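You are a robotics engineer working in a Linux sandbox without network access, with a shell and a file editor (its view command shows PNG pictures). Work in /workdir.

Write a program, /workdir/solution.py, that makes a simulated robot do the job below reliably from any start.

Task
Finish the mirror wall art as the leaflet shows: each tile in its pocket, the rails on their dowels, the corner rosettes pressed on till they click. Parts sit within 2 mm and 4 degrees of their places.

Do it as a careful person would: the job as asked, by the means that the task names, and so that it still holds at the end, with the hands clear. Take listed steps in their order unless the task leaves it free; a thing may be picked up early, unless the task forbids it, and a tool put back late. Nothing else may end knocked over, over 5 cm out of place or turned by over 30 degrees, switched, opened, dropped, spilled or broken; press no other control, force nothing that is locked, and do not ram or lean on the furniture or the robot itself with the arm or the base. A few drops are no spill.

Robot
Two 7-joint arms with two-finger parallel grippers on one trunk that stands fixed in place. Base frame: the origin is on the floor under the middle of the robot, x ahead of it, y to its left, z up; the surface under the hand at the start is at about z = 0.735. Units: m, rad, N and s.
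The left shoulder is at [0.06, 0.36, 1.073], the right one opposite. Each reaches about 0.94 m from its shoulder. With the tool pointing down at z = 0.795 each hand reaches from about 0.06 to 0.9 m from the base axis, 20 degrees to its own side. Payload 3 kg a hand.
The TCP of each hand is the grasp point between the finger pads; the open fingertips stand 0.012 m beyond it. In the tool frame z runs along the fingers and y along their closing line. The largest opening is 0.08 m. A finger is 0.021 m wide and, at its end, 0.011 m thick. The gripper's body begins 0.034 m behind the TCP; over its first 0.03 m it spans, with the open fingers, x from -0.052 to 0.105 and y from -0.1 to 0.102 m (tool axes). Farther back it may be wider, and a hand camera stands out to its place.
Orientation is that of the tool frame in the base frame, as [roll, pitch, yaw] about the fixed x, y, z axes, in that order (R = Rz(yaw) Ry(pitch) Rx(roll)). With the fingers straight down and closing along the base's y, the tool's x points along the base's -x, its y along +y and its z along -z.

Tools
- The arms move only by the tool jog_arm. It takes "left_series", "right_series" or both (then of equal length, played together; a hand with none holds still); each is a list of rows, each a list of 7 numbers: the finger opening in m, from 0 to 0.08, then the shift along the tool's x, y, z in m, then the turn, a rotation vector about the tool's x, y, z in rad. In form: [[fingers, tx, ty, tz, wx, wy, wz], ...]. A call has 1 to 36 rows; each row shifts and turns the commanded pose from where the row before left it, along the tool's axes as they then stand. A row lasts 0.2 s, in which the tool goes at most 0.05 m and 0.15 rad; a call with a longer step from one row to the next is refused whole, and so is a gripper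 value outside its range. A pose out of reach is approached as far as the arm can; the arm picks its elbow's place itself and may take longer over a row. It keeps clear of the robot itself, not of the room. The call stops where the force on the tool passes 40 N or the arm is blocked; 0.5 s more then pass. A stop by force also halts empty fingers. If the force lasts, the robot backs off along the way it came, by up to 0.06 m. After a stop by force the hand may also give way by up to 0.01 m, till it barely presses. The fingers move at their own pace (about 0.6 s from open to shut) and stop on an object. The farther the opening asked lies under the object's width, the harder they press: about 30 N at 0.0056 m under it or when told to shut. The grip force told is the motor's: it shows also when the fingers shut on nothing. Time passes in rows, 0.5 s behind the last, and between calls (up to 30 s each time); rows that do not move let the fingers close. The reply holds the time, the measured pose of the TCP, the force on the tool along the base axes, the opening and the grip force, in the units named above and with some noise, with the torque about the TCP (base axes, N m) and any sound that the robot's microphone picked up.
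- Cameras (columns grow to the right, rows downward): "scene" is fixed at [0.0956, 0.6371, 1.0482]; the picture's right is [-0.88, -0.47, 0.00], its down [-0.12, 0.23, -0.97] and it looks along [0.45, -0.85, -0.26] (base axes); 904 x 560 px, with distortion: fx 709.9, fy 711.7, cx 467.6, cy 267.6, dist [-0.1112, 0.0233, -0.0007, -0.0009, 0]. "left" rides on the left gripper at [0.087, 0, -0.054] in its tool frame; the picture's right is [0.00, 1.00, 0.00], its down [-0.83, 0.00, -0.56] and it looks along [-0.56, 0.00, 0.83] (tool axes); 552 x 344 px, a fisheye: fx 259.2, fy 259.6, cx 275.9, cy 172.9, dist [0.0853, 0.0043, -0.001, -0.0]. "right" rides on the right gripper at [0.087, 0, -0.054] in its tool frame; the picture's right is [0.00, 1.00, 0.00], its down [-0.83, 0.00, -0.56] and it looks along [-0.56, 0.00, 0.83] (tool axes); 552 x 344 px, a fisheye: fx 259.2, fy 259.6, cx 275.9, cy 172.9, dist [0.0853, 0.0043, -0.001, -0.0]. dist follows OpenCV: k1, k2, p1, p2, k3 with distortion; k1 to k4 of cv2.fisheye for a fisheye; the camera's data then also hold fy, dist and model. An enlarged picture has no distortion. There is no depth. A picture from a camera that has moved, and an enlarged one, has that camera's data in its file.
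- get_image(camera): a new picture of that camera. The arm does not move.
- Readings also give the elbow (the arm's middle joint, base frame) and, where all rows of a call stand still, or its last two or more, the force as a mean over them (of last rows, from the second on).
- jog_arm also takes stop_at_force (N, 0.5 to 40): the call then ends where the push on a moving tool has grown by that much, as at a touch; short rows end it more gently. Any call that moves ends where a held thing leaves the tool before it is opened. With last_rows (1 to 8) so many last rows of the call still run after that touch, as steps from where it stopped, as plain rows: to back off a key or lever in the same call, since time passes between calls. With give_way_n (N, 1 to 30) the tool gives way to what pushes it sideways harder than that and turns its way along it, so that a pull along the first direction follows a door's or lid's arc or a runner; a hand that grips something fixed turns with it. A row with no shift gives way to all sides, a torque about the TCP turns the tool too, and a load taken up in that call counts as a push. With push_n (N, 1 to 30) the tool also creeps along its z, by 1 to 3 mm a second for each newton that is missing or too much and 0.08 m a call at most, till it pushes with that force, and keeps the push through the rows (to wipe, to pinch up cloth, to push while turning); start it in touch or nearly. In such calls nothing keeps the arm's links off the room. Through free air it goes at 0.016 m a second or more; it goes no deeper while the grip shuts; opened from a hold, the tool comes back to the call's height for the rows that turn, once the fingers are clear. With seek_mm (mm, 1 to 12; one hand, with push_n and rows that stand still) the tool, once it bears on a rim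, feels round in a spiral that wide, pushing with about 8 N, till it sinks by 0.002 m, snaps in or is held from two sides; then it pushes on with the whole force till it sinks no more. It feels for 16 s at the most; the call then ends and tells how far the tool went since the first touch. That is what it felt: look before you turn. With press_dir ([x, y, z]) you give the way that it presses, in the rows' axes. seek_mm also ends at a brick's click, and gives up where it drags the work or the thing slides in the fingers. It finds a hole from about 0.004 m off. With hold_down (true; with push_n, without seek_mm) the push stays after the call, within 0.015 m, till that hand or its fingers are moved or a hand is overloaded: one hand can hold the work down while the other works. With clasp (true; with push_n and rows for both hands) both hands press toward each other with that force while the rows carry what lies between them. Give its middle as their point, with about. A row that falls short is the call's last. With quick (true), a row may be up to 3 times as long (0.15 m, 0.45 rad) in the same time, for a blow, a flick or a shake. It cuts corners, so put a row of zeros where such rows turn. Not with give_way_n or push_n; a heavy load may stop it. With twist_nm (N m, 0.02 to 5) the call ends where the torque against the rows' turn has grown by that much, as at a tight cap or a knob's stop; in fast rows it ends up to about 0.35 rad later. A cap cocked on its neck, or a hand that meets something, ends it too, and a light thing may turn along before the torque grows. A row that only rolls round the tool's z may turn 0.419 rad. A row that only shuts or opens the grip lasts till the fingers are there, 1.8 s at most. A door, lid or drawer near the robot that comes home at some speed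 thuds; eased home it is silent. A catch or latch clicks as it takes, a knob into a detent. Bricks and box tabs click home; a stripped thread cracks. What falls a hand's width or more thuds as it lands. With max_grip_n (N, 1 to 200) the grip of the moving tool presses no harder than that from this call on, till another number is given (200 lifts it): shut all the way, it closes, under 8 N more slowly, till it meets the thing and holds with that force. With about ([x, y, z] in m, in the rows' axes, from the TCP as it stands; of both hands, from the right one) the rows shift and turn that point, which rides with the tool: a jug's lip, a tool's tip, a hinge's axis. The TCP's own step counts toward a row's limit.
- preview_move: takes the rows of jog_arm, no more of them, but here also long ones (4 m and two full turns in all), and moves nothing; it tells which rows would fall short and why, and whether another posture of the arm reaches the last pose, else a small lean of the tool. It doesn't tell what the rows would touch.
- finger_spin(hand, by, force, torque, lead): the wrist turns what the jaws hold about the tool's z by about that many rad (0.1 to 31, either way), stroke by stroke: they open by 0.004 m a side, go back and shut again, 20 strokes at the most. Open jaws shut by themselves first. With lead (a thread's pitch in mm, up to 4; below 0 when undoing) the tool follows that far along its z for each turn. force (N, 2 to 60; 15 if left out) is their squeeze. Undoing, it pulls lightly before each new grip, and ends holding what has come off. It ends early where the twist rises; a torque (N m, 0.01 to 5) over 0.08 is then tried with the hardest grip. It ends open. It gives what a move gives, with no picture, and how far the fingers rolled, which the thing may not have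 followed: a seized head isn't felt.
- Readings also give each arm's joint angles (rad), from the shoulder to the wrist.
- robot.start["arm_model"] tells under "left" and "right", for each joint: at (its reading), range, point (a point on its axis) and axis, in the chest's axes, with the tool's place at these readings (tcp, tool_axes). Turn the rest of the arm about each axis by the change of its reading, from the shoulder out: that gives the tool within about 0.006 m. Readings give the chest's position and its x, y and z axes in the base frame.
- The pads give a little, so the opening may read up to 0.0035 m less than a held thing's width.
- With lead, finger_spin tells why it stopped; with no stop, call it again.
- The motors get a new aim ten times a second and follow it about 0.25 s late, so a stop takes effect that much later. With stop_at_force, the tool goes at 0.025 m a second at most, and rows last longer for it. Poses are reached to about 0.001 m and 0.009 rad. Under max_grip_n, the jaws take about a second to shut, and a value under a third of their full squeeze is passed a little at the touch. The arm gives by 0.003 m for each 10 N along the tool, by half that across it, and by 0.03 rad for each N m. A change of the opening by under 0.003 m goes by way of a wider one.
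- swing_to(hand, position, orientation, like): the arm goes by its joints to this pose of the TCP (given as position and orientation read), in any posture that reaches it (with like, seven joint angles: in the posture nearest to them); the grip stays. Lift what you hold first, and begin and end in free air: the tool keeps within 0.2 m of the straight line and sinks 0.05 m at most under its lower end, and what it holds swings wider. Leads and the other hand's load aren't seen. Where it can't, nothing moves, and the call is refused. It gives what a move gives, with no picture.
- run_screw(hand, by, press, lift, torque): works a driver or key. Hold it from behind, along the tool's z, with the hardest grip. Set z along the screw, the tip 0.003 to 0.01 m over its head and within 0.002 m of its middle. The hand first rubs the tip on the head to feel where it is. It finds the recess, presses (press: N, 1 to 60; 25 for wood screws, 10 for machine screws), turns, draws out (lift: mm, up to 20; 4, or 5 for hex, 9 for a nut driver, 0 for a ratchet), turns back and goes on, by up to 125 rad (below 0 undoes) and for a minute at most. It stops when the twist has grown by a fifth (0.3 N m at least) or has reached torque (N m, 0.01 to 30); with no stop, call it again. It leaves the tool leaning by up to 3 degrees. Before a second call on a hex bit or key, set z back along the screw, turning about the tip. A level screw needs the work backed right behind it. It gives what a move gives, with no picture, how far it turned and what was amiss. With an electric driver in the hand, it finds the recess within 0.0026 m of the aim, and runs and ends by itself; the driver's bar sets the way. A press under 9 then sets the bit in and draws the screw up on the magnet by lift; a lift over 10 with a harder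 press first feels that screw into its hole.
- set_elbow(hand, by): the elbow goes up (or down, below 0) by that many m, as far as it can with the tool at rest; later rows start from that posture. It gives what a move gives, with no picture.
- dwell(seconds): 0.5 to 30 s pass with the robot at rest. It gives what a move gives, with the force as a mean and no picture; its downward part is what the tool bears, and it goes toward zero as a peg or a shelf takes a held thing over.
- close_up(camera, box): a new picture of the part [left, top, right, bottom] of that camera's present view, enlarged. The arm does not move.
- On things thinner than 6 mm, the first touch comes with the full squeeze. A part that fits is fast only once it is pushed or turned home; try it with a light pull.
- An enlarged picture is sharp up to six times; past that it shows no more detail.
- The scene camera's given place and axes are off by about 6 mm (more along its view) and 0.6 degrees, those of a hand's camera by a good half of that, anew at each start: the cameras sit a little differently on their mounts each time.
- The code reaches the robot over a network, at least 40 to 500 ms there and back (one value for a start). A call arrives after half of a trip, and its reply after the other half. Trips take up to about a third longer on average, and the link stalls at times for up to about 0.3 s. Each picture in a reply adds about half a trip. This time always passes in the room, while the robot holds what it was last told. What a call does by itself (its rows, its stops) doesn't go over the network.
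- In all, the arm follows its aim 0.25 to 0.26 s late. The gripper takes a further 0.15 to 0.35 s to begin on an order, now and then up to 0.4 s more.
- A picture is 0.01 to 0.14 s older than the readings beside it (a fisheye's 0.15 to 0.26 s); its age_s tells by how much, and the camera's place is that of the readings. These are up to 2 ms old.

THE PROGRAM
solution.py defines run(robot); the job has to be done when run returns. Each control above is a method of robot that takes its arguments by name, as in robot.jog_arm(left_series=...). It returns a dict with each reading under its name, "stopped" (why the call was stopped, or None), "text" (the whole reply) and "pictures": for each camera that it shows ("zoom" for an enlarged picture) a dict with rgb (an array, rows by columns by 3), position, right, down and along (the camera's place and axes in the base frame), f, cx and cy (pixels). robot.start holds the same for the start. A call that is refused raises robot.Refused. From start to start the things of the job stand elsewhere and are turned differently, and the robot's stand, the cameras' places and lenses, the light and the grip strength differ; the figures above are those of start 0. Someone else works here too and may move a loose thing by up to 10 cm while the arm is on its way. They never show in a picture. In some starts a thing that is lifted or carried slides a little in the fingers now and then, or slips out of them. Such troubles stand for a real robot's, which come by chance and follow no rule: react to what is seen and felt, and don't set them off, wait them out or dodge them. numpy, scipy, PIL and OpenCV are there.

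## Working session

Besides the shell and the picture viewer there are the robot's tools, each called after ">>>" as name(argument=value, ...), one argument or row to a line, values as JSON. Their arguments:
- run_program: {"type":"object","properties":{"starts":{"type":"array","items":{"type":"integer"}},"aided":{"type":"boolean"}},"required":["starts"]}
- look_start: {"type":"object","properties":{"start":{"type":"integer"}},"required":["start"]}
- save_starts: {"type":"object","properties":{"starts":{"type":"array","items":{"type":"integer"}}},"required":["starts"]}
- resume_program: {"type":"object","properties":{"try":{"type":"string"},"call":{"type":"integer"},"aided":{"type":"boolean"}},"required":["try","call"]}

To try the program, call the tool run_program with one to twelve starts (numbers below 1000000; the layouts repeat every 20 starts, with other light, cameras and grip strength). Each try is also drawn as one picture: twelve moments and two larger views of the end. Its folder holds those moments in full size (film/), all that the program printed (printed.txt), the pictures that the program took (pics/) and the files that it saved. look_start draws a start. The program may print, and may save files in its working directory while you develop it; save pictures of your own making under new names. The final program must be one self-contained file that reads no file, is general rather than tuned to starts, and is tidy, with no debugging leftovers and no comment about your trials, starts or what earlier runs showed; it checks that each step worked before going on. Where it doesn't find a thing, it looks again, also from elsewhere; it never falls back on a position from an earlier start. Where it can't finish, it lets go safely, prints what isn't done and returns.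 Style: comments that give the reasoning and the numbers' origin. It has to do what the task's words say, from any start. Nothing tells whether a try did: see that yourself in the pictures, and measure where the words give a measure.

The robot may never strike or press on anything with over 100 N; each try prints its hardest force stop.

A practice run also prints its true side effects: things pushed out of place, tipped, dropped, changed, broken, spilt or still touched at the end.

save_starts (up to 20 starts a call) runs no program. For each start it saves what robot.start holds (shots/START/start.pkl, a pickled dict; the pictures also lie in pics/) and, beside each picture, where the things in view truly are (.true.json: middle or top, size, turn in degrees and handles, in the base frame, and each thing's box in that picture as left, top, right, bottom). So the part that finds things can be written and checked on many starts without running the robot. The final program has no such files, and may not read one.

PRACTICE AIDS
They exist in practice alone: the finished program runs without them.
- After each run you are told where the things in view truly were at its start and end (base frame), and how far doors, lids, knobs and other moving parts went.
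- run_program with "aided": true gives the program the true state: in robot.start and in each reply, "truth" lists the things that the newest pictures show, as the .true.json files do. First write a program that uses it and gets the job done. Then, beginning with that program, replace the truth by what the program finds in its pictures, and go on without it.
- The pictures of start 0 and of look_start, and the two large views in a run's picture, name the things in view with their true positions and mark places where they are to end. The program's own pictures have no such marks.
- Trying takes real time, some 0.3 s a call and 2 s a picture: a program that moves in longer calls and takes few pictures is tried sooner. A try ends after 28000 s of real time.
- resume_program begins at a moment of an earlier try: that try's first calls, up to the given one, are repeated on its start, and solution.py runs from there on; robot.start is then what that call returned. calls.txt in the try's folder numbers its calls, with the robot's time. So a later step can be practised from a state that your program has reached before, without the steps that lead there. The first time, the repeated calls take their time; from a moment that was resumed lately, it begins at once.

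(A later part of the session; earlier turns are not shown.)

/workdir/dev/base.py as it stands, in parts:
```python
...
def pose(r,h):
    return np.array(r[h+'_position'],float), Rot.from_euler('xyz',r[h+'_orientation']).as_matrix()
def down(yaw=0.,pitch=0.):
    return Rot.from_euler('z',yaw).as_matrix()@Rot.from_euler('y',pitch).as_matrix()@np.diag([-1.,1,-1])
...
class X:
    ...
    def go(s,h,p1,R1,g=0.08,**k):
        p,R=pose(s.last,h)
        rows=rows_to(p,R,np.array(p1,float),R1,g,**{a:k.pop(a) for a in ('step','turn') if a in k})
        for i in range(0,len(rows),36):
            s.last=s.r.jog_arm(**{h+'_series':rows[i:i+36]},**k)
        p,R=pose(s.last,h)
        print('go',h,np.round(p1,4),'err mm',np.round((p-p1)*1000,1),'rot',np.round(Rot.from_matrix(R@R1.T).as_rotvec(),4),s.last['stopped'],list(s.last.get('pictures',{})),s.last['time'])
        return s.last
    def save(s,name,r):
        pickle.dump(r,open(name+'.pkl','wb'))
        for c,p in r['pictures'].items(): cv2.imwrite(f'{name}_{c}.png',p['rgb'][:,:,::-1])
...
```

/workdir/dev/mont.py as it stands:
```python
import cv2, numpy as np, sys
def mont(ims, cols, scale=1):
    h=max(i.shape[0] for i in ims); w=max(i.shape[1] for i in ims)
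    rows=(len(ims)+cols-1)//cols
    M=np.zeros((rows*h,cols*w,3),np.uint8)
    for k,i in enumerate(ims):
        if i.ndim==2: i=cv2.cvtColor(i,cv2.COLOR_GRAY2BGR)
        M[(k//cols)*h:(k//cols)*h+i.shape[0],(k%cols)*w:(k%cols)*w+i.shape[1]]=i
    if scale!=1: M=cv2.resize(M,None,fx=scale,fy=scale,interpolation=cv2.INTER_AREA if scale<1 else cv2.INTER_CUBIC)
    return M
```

>>> run_program(
  starts=[0],
)

```text
start 0: the program ran to its end; ended at 21 s after 29 calls; force stops 0; side effects: none; picture: runs/004_start0/film.png
truly, at the start (base frame, m): painted art panel middle [0.496, -0.216, 0.745], turned 87.0 degrees; gold mirror tile middle [0.769, 0.035, 0.742], turned 25.0 degrees; black mirror tile middle [0.544, 0.107, 0.742], turned 154.0 degrees; silver mirror tile middle [0.538, 0.032, 0.742], turned -12.0 degrees; silver mirror tile middle [0.641, 0.139, 0.742], turned 71.0 degrees; gold mirror tile middle [0.364, 0.021, 0.742], turned -7.0 degrees; silver mirror tile middle [0.429, 0.11, 0.742], turned 172.0 degrees; black mirror tile middle [0.606, -0.013, 0.742], turned -86.0 degrees; black mirror tile middle [0.345, -0.056, 0.742], turned 98.0 degrees; silver mirror tile middle [0.461, 0.212, 0.742], turned 128.0 degrees; gold mirror tile middle [0.445, 0.019, 0.742], turned 39.0 degrees; long frame rail middle [0.479, -0.412, 0.746], turned -178.0 degrees; long frame rail middle [0.506, -0.463, 0.746], turned 0.0 degrees; short frame rail middle [0.489, -0.528, 0.746], turned 5.0 degrees; short frame rail middle [0.444, -0.598, 0.746], turned -163.0 degrees; corner rosette middle [0.68, -0.032, 0.754], turned -91.0 degrees
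truly, at the end (base frame, m): painted art panel middle [0.496, -0.216, 0.745], turned 87.0 degrees; gold mirror tile middle [0.769, 0.035, 0.742], turned 25.0 degrees; black mirror tile middle [0.544, 0.107, 0.742], turned 154.0 degrees; silver mirror tile middle [0.538, 0.032, 0.742], turned -12.0 degrees; silver mirror tile middle [0.641, 0.139, 0.742], turned 71.0 degrees; gold mirror tile middle [0.364, 0.021, 0.742], turned -7.0 degrees; silver mirror tile middle [0.429, 0.11, 0.742], turned 172.0 degrees; black mirror tile middle [0.606, -0.013, 0.742], turned -86.0 degrees; black mirror tile middle [0.345, -0.056, 0.742], turned 98.0 degrees; silver mirror tile middle [0.461, 0.212, 0.742], turned 128.0 degrees; gold mirror tile middle [0.445, 0.019, 0.742], turned 39.0 degrees; long frame rail middle [0.479, -0.412, 0.746], turned -178.0 degrees; long frame rail middle [0.506, -0.463, 0.746], turned 0.0 degrees; short frame rail middle [0.489, -0.528, 0.746], turned 5.0 degrees; short frame rail middle [0.444, -0.598, 0.746], turned -163.0 degrees; corner rosette middle [0.68, -0.032, 0.754], turned -91.0 degrees
go left [0.4  0.3  1.05] err mm [ 0.7  1.1 -0.3] rot [-0.0046  0.     -0.0004] None [] 1.9
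go right [ 0.62 -0.25  1.  ] err mm [-0.9 -0.6 -0.9] rot [-0.0032 -0.001  -0.0001] None [] 4.1
go right [ 0.4  -0.3   0.86] err mm [-1.9  3.1  1.7] rot [0.0034 0.002  0.0027] None [] 11.3
p0 201 101 {'f': 2059.2, 'cx': 914.4, 'cy': 888.7} 7.94 times; it has an f, cx and cy of its own
p1 287 93 {'f': 2059.2, 'cx': 183.0, 'cy': 941.1} 7.94 times; it has an f, cx and cy of its own
p2 296 174 {'f': 2059.2, 'cx': 121.6, 'cy': 274.8} 7.94 times; it has an f, cx and cy of its own
p3 89 59 {'f': 1259.8, 'cx': 1417.0, 'cy': 982.1} 4.86 times; it has an f, cx and cy of its own
p4 55 97 {'f': 1133.1, 'cx': 1533.3, 'cy': 715.0} 4.37 times; it has an f, cx and cy of its own
go right [ 0.6  -0.15  0.85] err mm [ 0.8  0.  -0.9] rot [0.0015 0.007  0.0021] None [] 15.6
q0 408 191 {'f': 2059.2, 'cx': -861.0, 'cy': 115.9} 7.94 times; it has an f, cx and cy of its own
q1 263 193 {'f': 2059.2, 'cx': 380.5, 'cy': 121.6} 7.94 times; it has an f, cx and cy of its own
q2 461 119 {'f': 1250.6, 'cx': -785.7, 'cy': 596.6} 4.82 times; it has an f, cx and cy of its own
go left [0.46 0.07 0.86] err mm [-0.4  0.4 -0.9] rot [ 0.0056  0.002  -0.0006] None [] 19.3
r0 205 123 {'f': 1423.5, 'cx': 694.6, 'cy': 579.1} 5.49 times; it has an f, cx and cy of its own
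r1 335 101 {'f': 1408.4, 'cx': -68.3, 'cy': 703.5} 5.43 times; it has an f, cx and cy of its own
r2 316 223 {'f': 1932.6, 'cx': -37.3, 'cy': -105.6} 7.46 times; it has an f, cx and cy of its own
r3 234 218 {'f': 1945.2, 'cx': 604.0, 'cy': -68.5} 7.50 times; it has an f, cx and cy of its own
```

```bash
cd /workdir/runs/004_start0; python3 -c "
import sys; sys.path.insert(0,'/workdir/dev')
from mont import *
ims=[cv2.imread(f'l{i}_zoom.png')[::-1,::-1] for i in range(7,-1,-1)]
cv2.imwrite('/workdir/dev/t.png',mont(ims,4))
ims=[cv2.imread(f'{n}_zoom.png')[::-1,::-1] for n in 'p0 p1 p2 p3 p4 q0 q1 q2 r0 r1 r2 r3'.split()]
cv2.imwrite('/workdir/dev/t2.png',mont(ims,4))
"
```

```text
(no output)
```

View /workdir/dev/t.png

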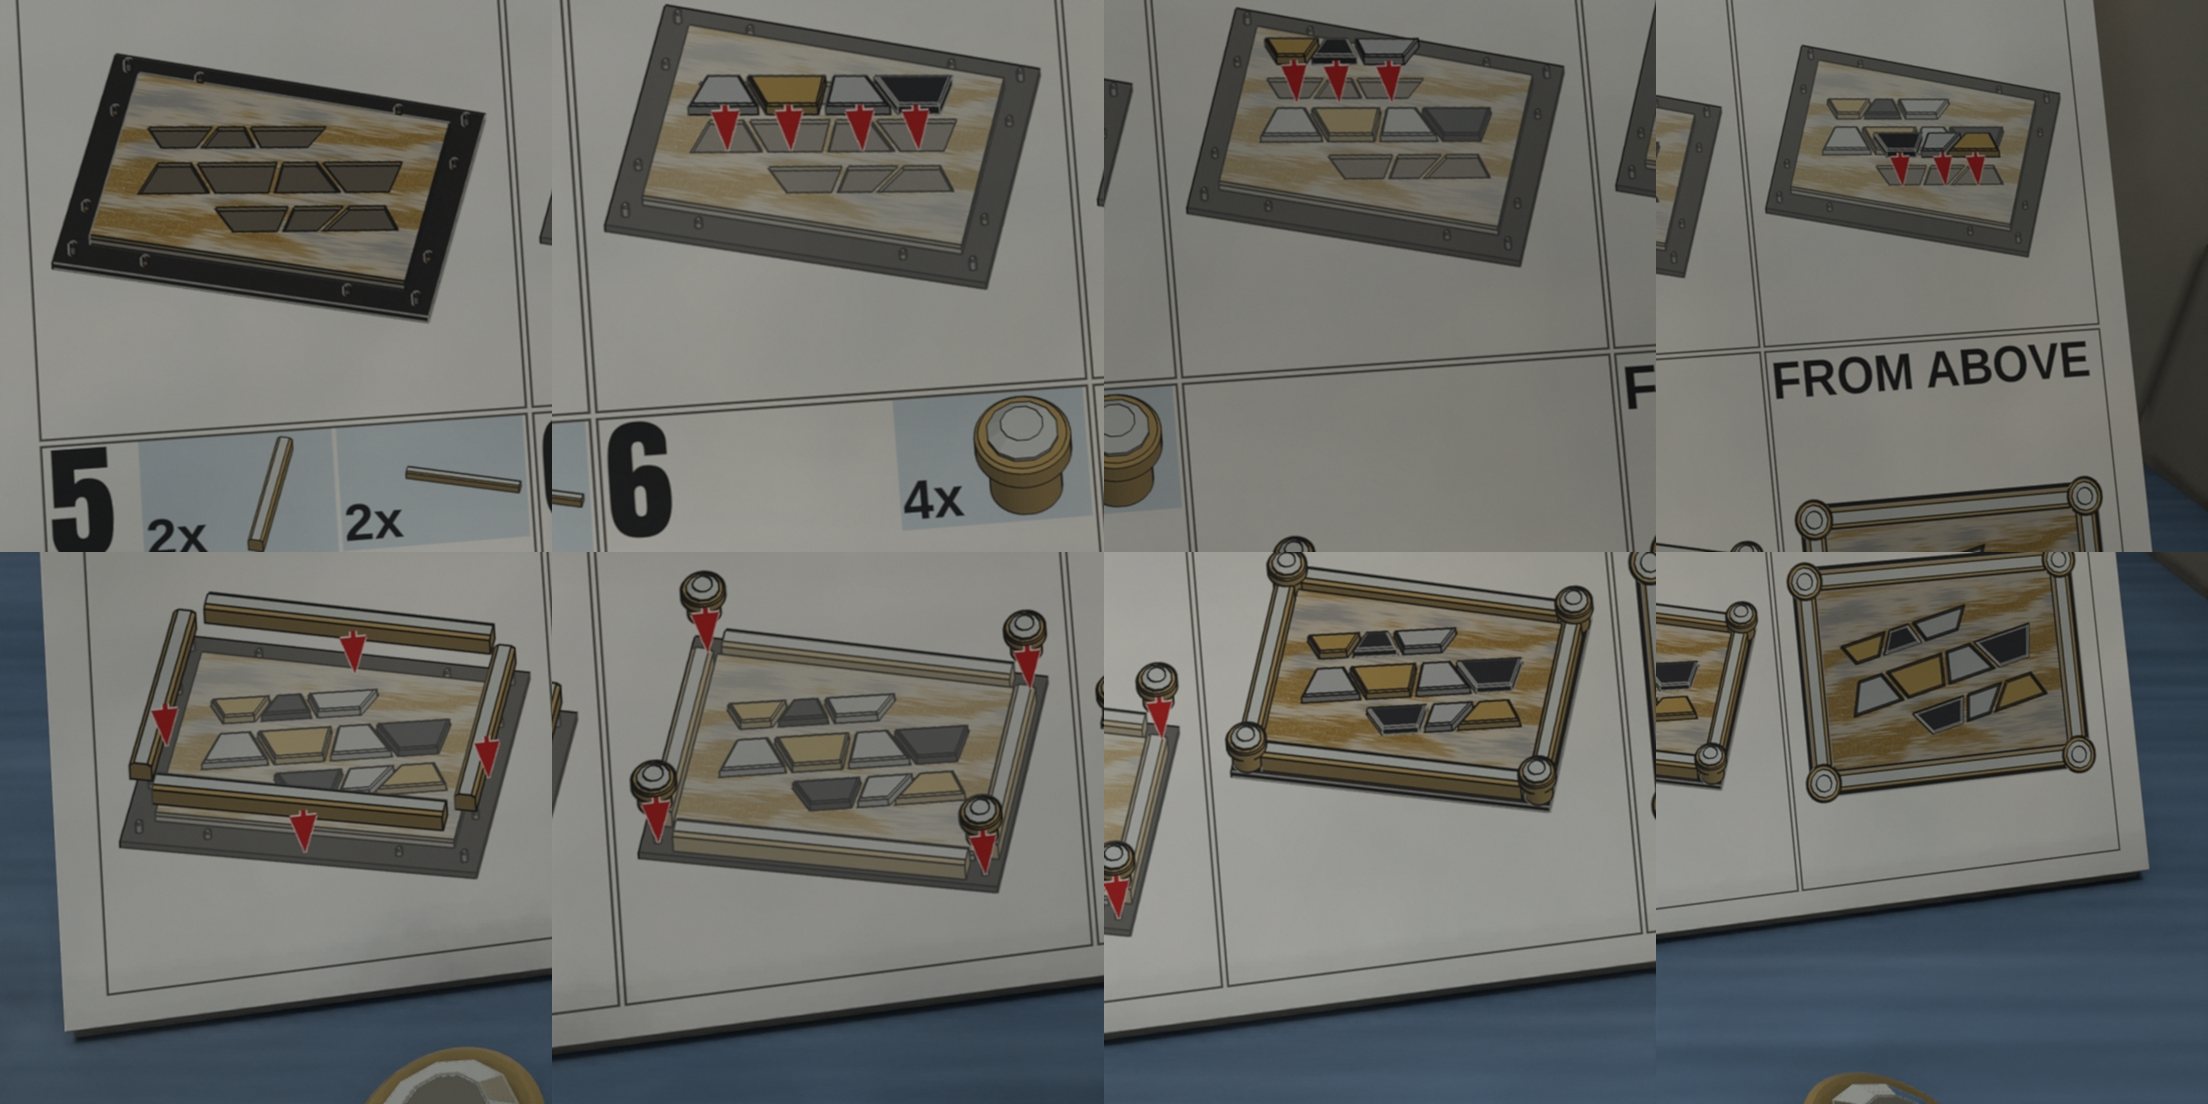

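View /workdir/dev/t2.png

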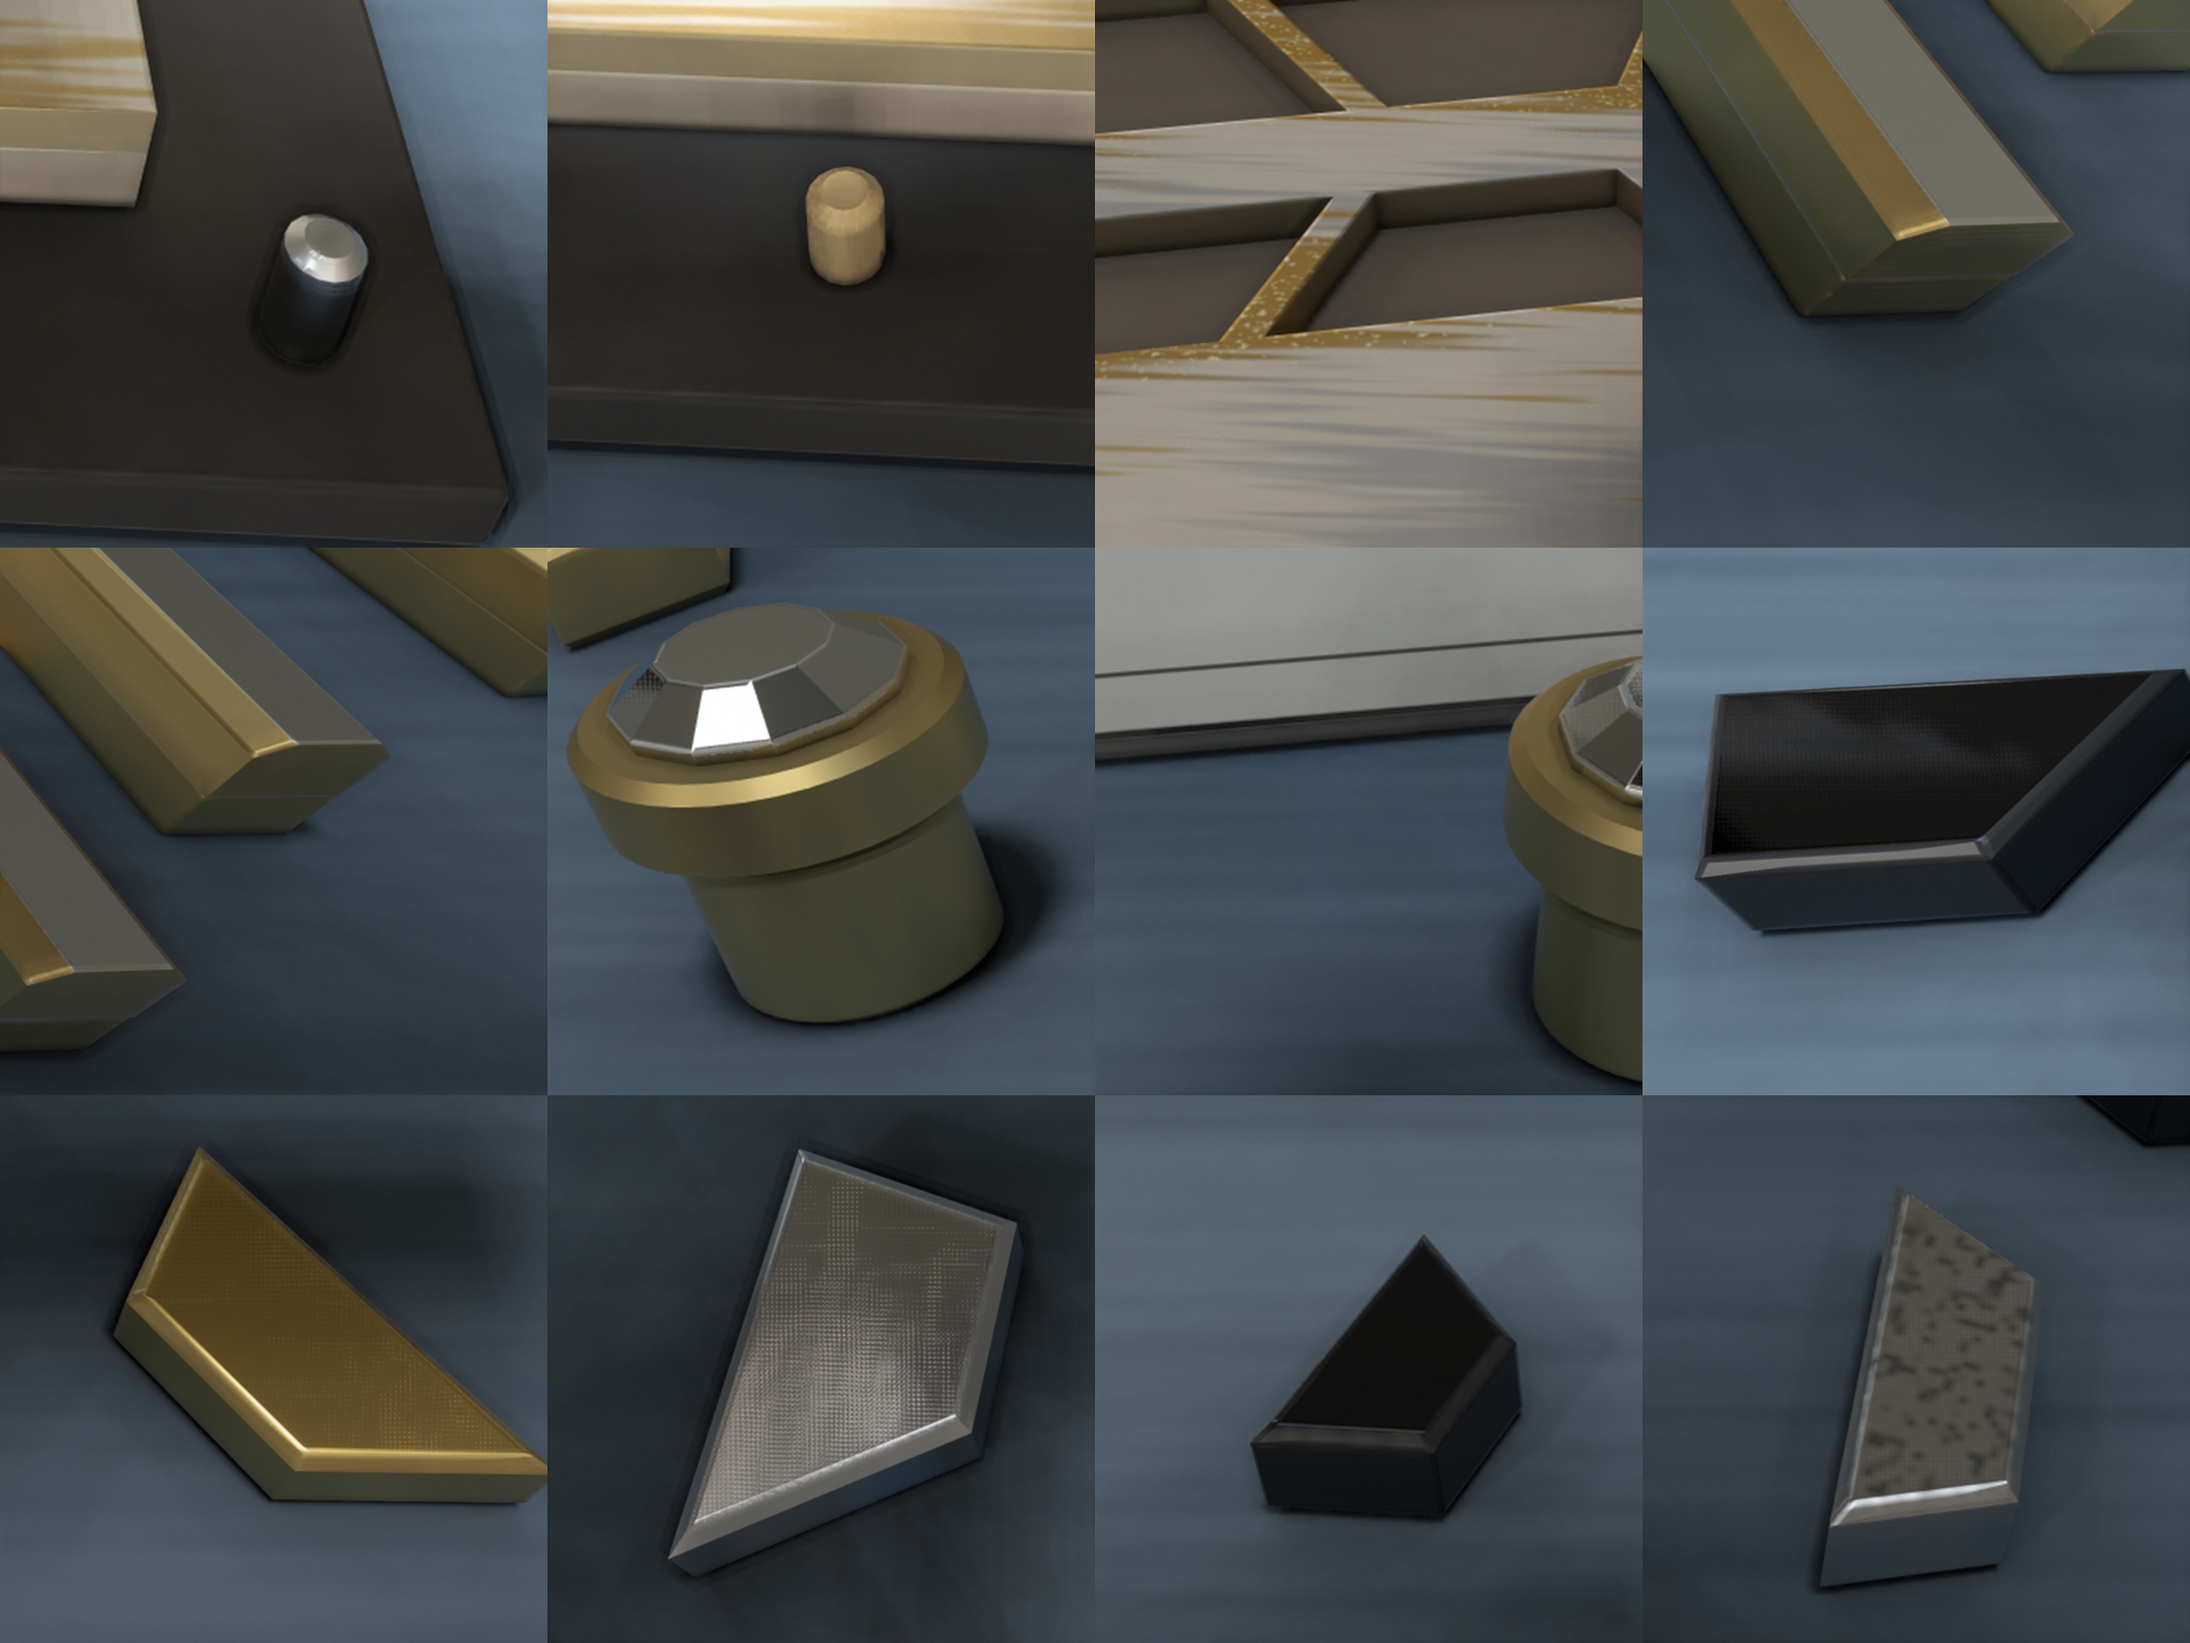

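```bash
cd /workdir
python3 - <<'E'
import json,pickle,numpy as np
from scipy.spatial.transform import Rotation as Rot
np.set_printoptions(suppress=True,linewidth=200)
for s in range(20):
    T={}
    for c in ('scene','left','right'):
        for t in json.load(open(f'/workdir/shots/{s}/pics/000_{c}.true.json'))['things']:
            T[(t['name'],tuple(t['centre']))]=t
    d=pickle.load(open(f'shots/{s}/start.pkl','rb'))
    L=list(T.values())
    o=[]
    for h in('left','right'):
        R=Rot.from_euler('xyz',d[h+'_orientation']).as_matrix(); o.append(np.round(1000*R.T@(d['pictures'][h]['position']-d[h+'_position']),1))
    far=[]
    for t in L[1:]:
        c=np.array(t['centre'][:2]); dl=np.linalg.norm(c-[.06,.36]); dr=np.linalg.norm(c-[.06,-.36])
        if dr>0.76: far.append((round(dl,2),round(dr,2)))
    print(s,*o,set(t['tilt'] for t in L),' '.join(f'{a}/{b}' for a,b in far))
for n in 'abcd':
    d=pickle.load(open(f'runs/004_start0/{n}.pkl','rb')); print(d.keys()); print(d['pictures'].keys()); break
E
```

```text
0 [ 86.2  -1.2 -52.4] [ 86.8  -0.  -53.8] {0} 0.78/0.81 0.62/0.77
1 [ 86.    0.8 -52. ] [ 86.4   0.  -54.1] {0} 0.74/0.76
2 [ 85.9   0.9 -51.8] [ 86.4  -0.4 -54.2] {0} 0.72/0.84 0.74/0.79
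3 [ 86.7   1.  -51.4] [ 86.6  -0.1 -54.2] {0} 0.49/0.77 0.84/0.86 0.71/0.78
4 [ 86.2  -0.8 -52.4] [ 86.8   0.  -53.7] {0} 
5 [ 85.9   0.9 -52.1] [ 86.5  -0.2 -53.8] {0} 0.57/0.78 0.7/0.8
6 [ 87.6  -0.  -51.9] [ 86.3   0.2 -54.3] {0} 
7 [ 85.6  -0.7 -52.2] [ 87.    0.  -53.8] {0} 0.68/0.8
8 [ 87.2   1.  -52.2] [ 86.3   0.1 -54.2] {0} 0.68/0.8 0.87/0.88 0.77/0.77
9 [ 86.5  -1.5 -51.8] [ 87.   -0.  -54.1] {0} 0.52/0.76
10 [ 86.9  -1.5 -51.7] [ 86.8   0.1 -54.3] {0} 0.7/0.77 0.77/0.85
11 [ 86.5  -1.2 -51.1] [ 86.8   0.1 -54.3] {0} 
12 [ 88.    0.5 -51.8] [ 86.6  -0.  -54.4] {0} 0.63/0.79
13 [ 85.8   0.4 -52.6] [ 86.4  -0.5 -53.9] {0} 0.56/0.77
14 [ 87.3  -0.9 -51.9] [ 86.6   0.5 -54.3] {0} 0.67/0.77
15 [ 85.4  -0.5 -51.5] [ 86.9   0.1 -54.2] {0} 
16 [ 86.1   1.2 -52. ] [ 86.5  -0.3 -54.4] {0} 0.78/0.76
17 [ 85.9   1.2 -51.9] [ 86.6  -0.3 -54.2] {0} 0.66/0.79
18 [ 87.7  -0.8 -51.9] [ 86.4   0.  -54. ] {0} 
19 [ 86.    1.2 -51.7] [ 86.8  -0.5 -54.3] {0} 0.59/0.8
dict_keys(['stopped', 'text', 'taken', 'pictures'])
dict_keys(['right'])
```

```bash
cd /workdir; cat >> dev/base.py <<'E'
CAM=np.array([0.087,0,-0.054]); 
CAMR=np.array([[0,1,0],[-0.827,0,-0.5623],[-0.5623,0,0.827]]).T
def look_pose(P,dist,yaw,pitch):
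    R=down(yaw,pitch); al=R@CAMR[:,2]
    return np.array(P)-al*dist-R@CAM,R
def box_for(f,cx=275.9,cy=172.9):
    th=np.arctan(276/f); k=[0.0853,0.0043,-0.001]
    h=259.2*th*(1+k[0]*th**2)*0.88
    return [int(cx-h),int(max(0,cy-h)),int(cx+h),int(min(343,cy+h))]
E
cat dev/base.py > solution.py; cat >> solution.py <<'E'
def run(robot):
    x=X(robot)
    np.set_printoptions(suppress=True,linewidth=200)
    r=x.go('left',[0.40,0.30,1.05],down())
    x.go('right',[0.5,-0.25,0.95],down(0,0))
    def show(tag,r):
        print(tag,r['time'],r['right_position'],r['right_orientation'],r['right_ft_force'])
    for i in range(3): show('dwell',robot.dwell(seconds=0.5))
    for i in range(3): show('zero',robot.jog_arm(right_series=[[0.08,0,0,0,0,0,0]]))
    for i in range(5): show('+.3y',robot.jog_arm(right_series=[[0.08,0,0.0003,0,0,0,0]]))
    for i in range(5): show('-.3y',robot.jog_arm(right_series=[[0.08,0,-0.0003,0,0,0,0]]))
    for i in range(4): show('+1x',robot.jog_arm(right_series=[[0.08,-0.001,0,0,0,0,0]]))
    for i in range(4): show('-1x',robot.jog_arm(right_series=[[0.08,0.001,0,0,0,0,0]]))
    for i in range(3): show('-5z',robot.jog_arm(right_series=[[0.08,0,0,0.005,0,0,0]]))
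    for i in range(3): show('+rz',robot.jog_arm(right_series=[[0.08,0,0,0,0,0,0.003]]))
    x.last=robot.dwell(seconds=0.5)
    P=[0.496,-0.216,0.75]
    k=0
    for yaw,pitch,d in [(0,0.55,0.3),(0,0.1,0.3),(0,0.5,0.2),(-1.0,0.5,0.3),(-1.57,0.2,0.28),(0,0.55,0.4),(1.0,0.5,0.3),(1.57,0.2,0.28),(1.57,0.55,0.22),(2.4,0.5,0.3),(1.2,0.5,0.3)]:
        x.go('right',*look_pose(P,d,yaw,pitch))
        r0=x.last=robot.dwell(seconds=0.5)
        r=robot.close_up(camera='right',box=box_for(276/(0.17/d)))
        r['read']=r0; x.save(f'r{k}',r); k+=1
        p,R=pose(r0,'right'); z=r['pictures']['zoom']
        print(z['f'],np.round(1000*R.T@(z['position']-p),1),np.round(R.T@z['along'],4),np.round(R.T@z['right'],4),r0['right_joint angles'])
        if k in (1,6):
            for j,b in enumerate([[176,73,276,173],[276,73,376,173],[176,173,276,273],[276,173,376,273],[226,123,326,223]]):
                r=robot.close_up(camera='right',box=b); r['read']=r0; x.save(f'z{k}_{j}',r)
    x.go('right',[0.35,-0.45,1.05],down())
    k=0
    for yaw,pitch,d in [(0,0.3,0.3),(-0.8,0.5,0.3),(-1.57,0.2,0.28),(-1.57,0.5,0.22),(-2.3,0.4,0.3),(-0.8,0.1,0.3)]:
        x.go('left',*look_pose(P,d,yaw,pitch))
        r0=x.last=robot.dwell(seconds=0.5)
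        r=robot.close_up(camera='left',box=box_for(276/(0.17/d)))
        r['read']=r0; x.save(f'l{k}',r); k+=1
        p,R=pose(r0,'left'); z=r['pictures']['zoom']
        print(z['f'],np.round(1000*R.T@(z['position']-p),1),np.round(R.T@z['along'],4),np.round(R.T@z['right'],4),r0['left_joint angles'])
E
```

```text
(no output)
```

>>> run_program(
  starts=[0],
)

```text
start 0: the program ran to its end; ended at 104 s after 95 calls; force stops 0; side effects: none; picture: runs/005_start0/film.png
truly, at the start (base frame, m): painted art panel middle [0.496, -0.216, 0.745], turned 87.0 degrees; gold mirror tile middle [0.769, 0.035, 0.742], turned 25.0 degrees; black mirror tile middle [0.544, 0.107, 0.742], turned 154.0 degrees; silver mirror tile middle [0.538, 0.032, 0.742], turned -12.0 degrees; silver mirror tile middle [0.641, 0.139, 0.742], turned 71.0 degrees; gold mirror tile middle [0.364, 0.021, 0.742], turned -7.0 degrees; silver mirror tile middle [0.429, 0.11, 0.742], turned 172.0 degrees; black mirror tile middle [0.606, -0.013, 0.742], turned -86.0 degrees; black mirror tile middle [0.345, -0.056, 0.742], turned 98.0 degrees; silver mirror tile middle [0.461, 0.212, 0.742], turned 128.0 degrees; gold mirror tile middle [0.445, 0.019, 0.742], turned 39.0 degrees; long frame rail middle [0.479, -0.412, 0.746], turned -178.0 degrees; long frame rail middle [0.506, -0.463, 0.746], turned 0.0 degrees; short frame rail middle [0.489, -0.528, 0.746], turned 5.0 degrees; short frame rail middle [0.444, -0.598, 0.746], turned -163.0 degrees; corner rosette middle [0.68, -0.032, 0.754], turned -91.0 degrees
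truly, at the end (base frame, m): painted art panel middle [0.496, -0.216, 0.745], turned 87.0 degrees; gold mirror tile middle [0.769, 0.035, 0.742], turned 25.0 degrees; black mirror tile middle [0.544, 0.107, 0.742], turned 154.0 degrees; silver mirror tile middle [0.538, 0.032, 0.742], turned -12.0 degrees; silver mirror tile middle [0.641, 0.139, 0.742], turned 71.0 degrees; gold mirror tile middle [0.364, 0.021, 0.742], turned -7.0 degrees; silver mirror tile middle [0.429, 0.11, 0.742], turned 172.0 degrees; black mirror tile middle [0.606, -0.013, 0.742], turned -86.0 degrees; black mirror tile middle [0.345, -0.056, 0.742], turned 98.0 degrees; silver mirror tile middle [0.461, 0.212, 0.742], turned 128.0 degrees; gold mirror tile middle [0.445, 0.019, 0.742], turned 39.0 degrees; long frame rail middle [0.479, -0.412, 0.746], turned -178.0 degrees; long frame rail middle [0.506, -0.463, 0.746], turned 0.0 degrees; short frame rail middle [0.489, -0.528, 0.746], turned 5.0 degrees; short frame rail middle [0.444, -0.598, 0.746], turned -163.0 degrees; corner rosette middle [0.68, -0.032, 0.754], turned -91.0 degrees
[-0.5626  0.0012  0.8268] [-0.0014  1.     -0.0024] [0.08, 0.185, 0.374, 2.11, -0.321, 1.314, -0.377]
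go right [ 0.496  -0.2498  0.938 ] err mm [-0.5 -0.3  0.2] rot [-0.006   0.0004  0.0055] None [] 64.9
492.9 [ 86.4   0.1 -54. ] [-0.562   0.0006  0.8272] [-0.0001  1.     -0.0008] [-0.019, -0.051, 0.319, 2.499, -0.262, 0.77, -1.077]
go right [ 0.496  -0.1804  0.8783] err mm [ 0.9  1.4 -0.3] rot [-0.001   0.0014 -0.0052] None [] 67.9
376.8 [ 86.6   0.1 -54.2] [-0.5626 -0.0013  0.8268] [-0.0017  1.      0.0003] [0.148, 0.279, 0.394, 2.262, -0.665, 1.051, -0.559]
go right [ 0.4802 -0.2016  0.9595] err mm [-0.6 -2.2  1.2] rot [-0.0017  0.0002  0.0058] None [] 71.4
529.4 [ 86.6   0.1 -53.8] [-0.5634 -0.0006  0.8263] [-0.0007  1.      0.0002] [0.091, -0.176, 0.358, 2.627, -0.742, 0.618, -1.351]
go right [ 0.5037 -0.1961  0.9595] err mm [-0.2  1.4 -1.6] rot [ 0.0039 -0.001  -0.0067] None [] 75.6
529.4 [ 86.8  -0.  -53.9] [-0.5629 -0.0004  0.8266] [-0.0005  1.      0.    ] [0.098, 0.15, 0.386, 2.169, -0.391, 1.251, -0.504]
go right [ 0.35 -0.45  1.05] err mm [0.5 0.3 0.9] rot [-0.0004  0.002   0.0036] None [] 80.7
go left [ 0.4753 -0.216   0.9596] err mm [-0.6 -3.2 -0.6] rot [0.0015 0.     0.0031] None [] 83.8
529.4 [ 86.2  -1.  -52.7] [-0.5625  0.      0.8268] [-0.001   1.     -0.0007] [0.436, 0.881, 0.714, 1.211, -0.286, 1.377, 1.072]
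go left [ 0.5109 -0.2313  0.9595] err mm [-20.9   8.3  -0. ] rot [-0.0472 -0.1028  0.4309] None [] 87.0
529.4 [ 85.6  -1.  -52.6] [-0.5613  0.0003  0.8275] [-0.0013  1.     -0.0012] [0.716, 1.227, 0.66, 0.447, -0.4, 1.88, 0.653]
go left [ 0.496  -0.1822  0.938 ] err mm [ 0.  -0.1 -0.5] rot [ 0.003   0.0016 -0.0063] None [] 91.1
492.9 [ 85.4   0.1 -52.8] [-0.5624 -0.0001  0.8269] [-0.0002  1.     -0.0001] [0.426, 0.831, 0.724, 1.342, -0.632, 1.365, -0.349]
go left [ 0.496  -0.2451  0.8799] err mm [ 0.7 17.3 18.1] rot [-0.09    0.0004  0.0027] None [] 94.5
376.8 [ 85.3   0.2 -52.6] [-0.5627 -0.0003  0.8266] [0.0002 1.     0.0005] [0.869, 1.304, 0.538, 0.429, -0.714, 1.829, -0.496]
go left [ 0.4958 -0.2163  0.9606] err mm [ 0.1  1.6 -1.7] rot [-0.0002 -0.0018  0.0008] None [] 98.1
529.4 [ 85.3   0.7 -52.9] [-0.5625 -0.0005  0.8268] [-0.0006  1.      0.0002] [0.63, 0.824, 0.597, 1.244, -0.808, 1.417, -0.969]
go left [ 0.4529 -0.1716  0.9513] err mm [-0.3  0.1  0.1] rot [ 0.001   0.0018 -0.0015] None [] 102.6
529.4 [ 85.6  -0.3 -52.6] [-0.562  -0.0011  0.8271] [-0.0025  1.0001 -0.0003] [0.459, 0.592, 0.572, 1.627, -0.323, 1.127, 0.318]
```

```bash
cd /workdir; cat runs/005_start0/printed.txt
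```

```text
go left [0.4  0.3  1.05] err mm [1.2 1.  0.2] rot [-0.0046  0.     -0.0004] None [] 1.9
go right [ 0.5  -0.25  0.95] err mm [ 0.2 -1.1 -0.2] rot [-0.0016  0.002  -0.0006] None [] 3.6
dwell 4.8 [0.5, -0.2514, 0.9497] [-3.142, 0.0, 3.141] [-1.0, -0.7, -0.8]
dwell 6.1 [0.5, -0.2514, 0.9498] [-3.142, 0.0, 3.141] [-0.3, 0.3, 0.1]
dwell 7.3 [0.5, -0.2514, 0.9498] [-3.142, 0.0, 3.141] [0.4, -0.9, 0.5]
zero 8.2 [0.5, -0.2514, 0.9498] [-3.142, 0.0, 3.141] [-0.1, -0.1, 0.1]
zero 9.2 [0.5, -0.2514, 0.9498] [-3.142, 0.0, 3.141] [0.0, -0.2, 0.7]
zero 10.1 [0.5, -0.2514, 0.9498] [-3.142, 0.0, 3.141] [0.1, -0.2, -0.6]
+.3y 11.1 [0.5, -0.2514, 0.9498] [-3.142, 0.0, 3.141] [1.2, -0.3, 0.7]
+.3y 12.0 [0.5001, -0.2514, 0.9498] [-3.142, 0.0, 3.141] [0.4, 0.2, 0.2]
+.3y 12.9 [0.5005, -0.25, 0.9501] [-3.142, 0.0, 3.141] [0.7, 0.0, 0.2]
+.3y 13.8 [0.5006, -0.25, 0.9508] [-3.142, 0.0, 3.141] [0.6, 0.3, -0.1]
+.3y 14.8 [0.4998, -0.249, 0.9508] [-3.142, 0.0, 3.141] [-0.3, -0.2, -0.3]
-.3y 15.7 [0.4997, -0.2492, 0.9497] [-3.142, 0.0, 3.141] [-0.6, 0.4, -0.1]
-.3y 16.6 [0.4998, -0.2492, 0.9498] [-3.142, 0.0, 3.141] [0.4, -0.7, 0.0]
-.3y 17.6 [0.5002, -0.2498, 0.9503] [-3.142, 0.0, 3.141] [0.2, 1.2, 0.3]
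-.3y 18.5 [0.5001, -0.2497, 0.9501] [-3.142, 0.0, 3.141] [-0.2, 0.0, 0.2]
-.3y 19.4 [0.5005, -0.2505, 0.9503] [-3.142, 0.0, -3.14] [0.2, -0.8, 0.3]
+1x 20.4 [0.5016, -0.2501, 0.9505] [-3.142, 0.0, 3.141] [-0.8, 0.4, 0.7]
+1x 21.3 [0.5016, -0.2501, 0.9504] [-3.142, 0.0, 3.141] [0.1, 0.1, -0.4]
+1x 22.2 [0.5031, -0.2507, 0.9495] [-3.142, 0.0, -3.14] [0.5, 0.3, -0.2]
+1x 23.2 [0.5047, -0.2508, 0.9497] [-3.142, 0.0, -3.14] [-0.4, -0.3, 0.1]
-1x 24.1 [0.5034, -0.2507, 0.9504] [-3.142, 0.0, 3.141] [-0.3, 0.5, -0.1]
-1x 25.0 [0.5029, -0.2499, 0.9503] [-3.142, 0.0, 3.141] [-0.3, -0.5, -1.1]
-1x 26.0 [0.501, -0.2495, 0.9499] [-3.142, 0.0, 3.141] [0.3, 0.1, 0.1]
-1x 26.9 [0.5001, -0.2502, 0.9501] [-3.142, 0.0, 3.141] [-1.1, -0.1, -0.3]
-5z 27.8 [0.5005, -0.2501, 0.9455] [-3.142, 0.0, 3.141] [-0.3, 0.1, -1.1]
-5z 28.8 [0.5003, -0.25, 0.9402] [-3.142, 0.0, 3.141] [0.0, 0.2, -0.3]
-5z 29.7 [0.5006, -0.25, 0.9355] [-3.142, 0.0, 3.141] [0.4, -0.5, 0.2]
+rz 30.6 [0.5001, -0.2504, 0.9354] [-3.142, 0.0, 3.141] [0.8, -0.7, 0.1]
+rz 31.6 [0.5001, -0.2504, 0.9354] [3.142, 0.0, 3.133] [-0.1, -0.3, 0.8]
+rz 32.5 [0.5001, -0.2504, 0.9355] [3.142, 0.0, 3.133] [0.7, 1.5, 0.8]
go right [ 0.5278 -0.216   0.9582] err mm [-0.7 -0.7 -0.8] rot [-0.0014 -0.002   0.0012] None [] 35.4
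529.4 [ 87.    0.3 -53.8] [-0.5618 -0.0006  0.8273] [-0.0019  1.     -0.0006] [0.0, 0.284, 0.264, 1.972, 0.068, 1.424, 0.246]
go right [ 0.4341 -0.216   0.9513] err mm [ 0.9 -0.6  0.7] rot [ 0.0036  0.006  -0.006 ] None [] 40.5
529.4 [ 86.7   0.4 -54.1] [-0.5618 -0.0003  0.8273] [-0.0015  1.     -0.0006] [0.047, -0.208, 0.311, 2.613, 0.138, 0.834, 0.255]
go right [ 0.5271 -0.216   0.86  ] err mm [1.9 1.6 0.7] rot [ 0.0005 -0.001   0.0033] None [] 43.5
337.1 [ 87.   -0.2 -54.1] [-0.5626  0.0006  0.8267] [-0.0002  1.     -0.0009] [0.01, 0.422, 0.258, 2.051, 0.024, 1.161, 0.255]
go right [ 0.5075 -0.234   0.9595] err mm [-0.4  0.1 -1.9] rot [-0.0025  0.0021 -0.0029] None [] 47.4
529.4 [ 87.1   0.3 -53.9] [-0.5625 -0.0006  0.8269] [-0.0015  1.     -0.0002] [-0.073, 0.038, 0.202, 2.33, 0.506, 1.065, 0.813]
go right [ 0.496  -0.1822  0.938 ] err mm [-1.1  0.2  1.3] rot [ 0.001  -0.0016 -0.0029] None [] 50.9
492.9 [ 86.8  -0.4 -53.8] [-0.5621  0.0007  0.8271] [ 0.0002  1.     -0.0008] [0.031, -0.045, 0.326, 2.52, 0.353, 0.621, 1.642]
go right [ 0.5231 -0.216   1.0581] err mm [ 0.5 -0.8  0. ] rot [0.0014 0.     0.0048] None [] 55.6
719.0 [ 87.1  -0.1 -54.1] [-0.5626  0.0001  0.8267] [-0.0007  1.     -0.0007] [-0.01, 0.168, 0.271, 1.859, 0.094, 1.653, 0.251]
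go right [ 0.5075 -0.198   0.9595] err mm [0.8 0.2 0.8] rot [ 0.0024  0.0001 -0.0012] None [] 61.6
529.4 [ 86.7  -0.  -53.7] [-0.5626  0.0012  0.8268] [-0.0014  1.     -0.0024] [0.08, 0.185, 0.374, 2.11, -0.321, 1.314, -0.377]
go right [ 0.496  -0.2498  0.938 ] err mm [-0.5 -0.3  0.2] rot [-0.006   0.0004  0.0055] None [] 64.9
492.9 [ 86.4   0.1 -54. ] [-0.562   0.0006  0.8272] [-0.0001  1.     -0.0008] [-0.019, -0.051, 0.319, 2.499, -0.262, 0.77, -1.077]
go right [ 0.496  -0.1804  0.8783] err mm [ 0.9  1.4 -0.3] rot [-0.001   0.0014 -0.0052] None [] 67.9
376.8 [ 86.6   0.1 -54.2] [-0.5626 -0.0013  0.8268] [-0.0017  1.      0.0003] [0.148, 0.279, 0.394, 2.262, -0.665, 1.051, -0.559]
go right [ 0.4802 -0.2016  0.9595] err mm [-0.6 -2.2  1.2] rot [-0.0017  0.0002  0.0058] None [] 71.4
529.4 [ 86.6   0.1 -53.8] [-0.5634 -0.0006  0.8263] [-0.0007  1.      0.0002] [0.091, -0.176, 0.358, 2.627, -0.742, 0.618, -1.351]
go right [ 0.5037 -0.1961  0.9595] err mm [-0.2  1.4 -1.6] rot [ 0.0039 -0.001  -0.0067] None [] 75.6
529.4 [ 86.8  -0.  -53.9] [-0.5629 -0.0004  0.8266] [-0.0005  1.      0.    ] [0.098, 0.15, 0.386, 2.169, -0.391, 1.251, -0.504]
go right [ 0.35 -0.45  1.05] err mm [0.5 0.3 0.9] rot [-0.0004  0.002   0.0036] None [] 80.7
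go left [ 0.4753 -0.216   0.9596] err mm [-0.6 -3.2 -0.6] rot [0.0015 0.     0.0031] None [] 83.8
529.4 [ 86.2  -1.  -52.7] [-0.5625  0.      0.8268] [-0.001   1.     -0.0007] [0.436, 0.881, 0.714, 1.211, -0.286, 1.377, 1.072]
go left [ 0.5109 -0.2313  0.9595] err mm [-20.9   8.3  -0. ] rot [-0.0472 -0.1028  0.4309] None [] 87.0
529.4 [ 85.6  -1.  -52.6] [-0.5613  0.0003  0.8275] [-0.0013  1.     -0.0012] [0.716, 1.227, 0.66, 0.447, -0.4, 1.88, 0.653]
go left [ 0.496  -0.1822  0.938 ] err mm [ 0.  -0.1 -0.5] rot [ 0.003   0.0016 -0.0063] None [] 91.1
492.9 [ 85.4   0.1 -52.8] [-0.5624 -0.0001  0.8269] [-0.0002  1.     -0.0001] [0.426, 0.831, 0.724, 1.342, -0.632, 1.365, -0.349]
go left [ 0.496  -0.2451  0.8799] err mm [ 0.7 17.3 18.1] rot [-0.09    0.0004  0.0027] None [] 94.5
376.8 [ 85.3   0.2 -52.6] [-0.5627 -0.0003  0.8266] [0.0002 1.     0.0005] [0.869, 1.304, 0.538, 0.429, -0.714, 1.829, -0.496]
go left [ 0.4958 -0.2163  0.9606] err mm [ 0.1  1.6 -1.7] rot [-0.0002 -0.0018  0.0008] None [] 98.1
529.4 [ 85.3   0.7 -52.9] [-0.5625 -0.0005  0.8268] [-0.0006  1.      0.0002] [0.63, 0.824, 0.597, 1.244, -0.808, 1.417, -0.969]
go left [ 0.4529 -0.1716  0.9513] err mm [-0.3  0.1  0.1] rot [ 0.001   0.0018 -0.0015] None [] 102.6
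529.4 [ 85.6  -0.3 -52.6] [-0.562  -0.0011  0.8271] [-0.0025  1.0001 -0.0003] [0.459, 0.592, 0.572, 1.627, -0.323, 1.127, 0.318]
```

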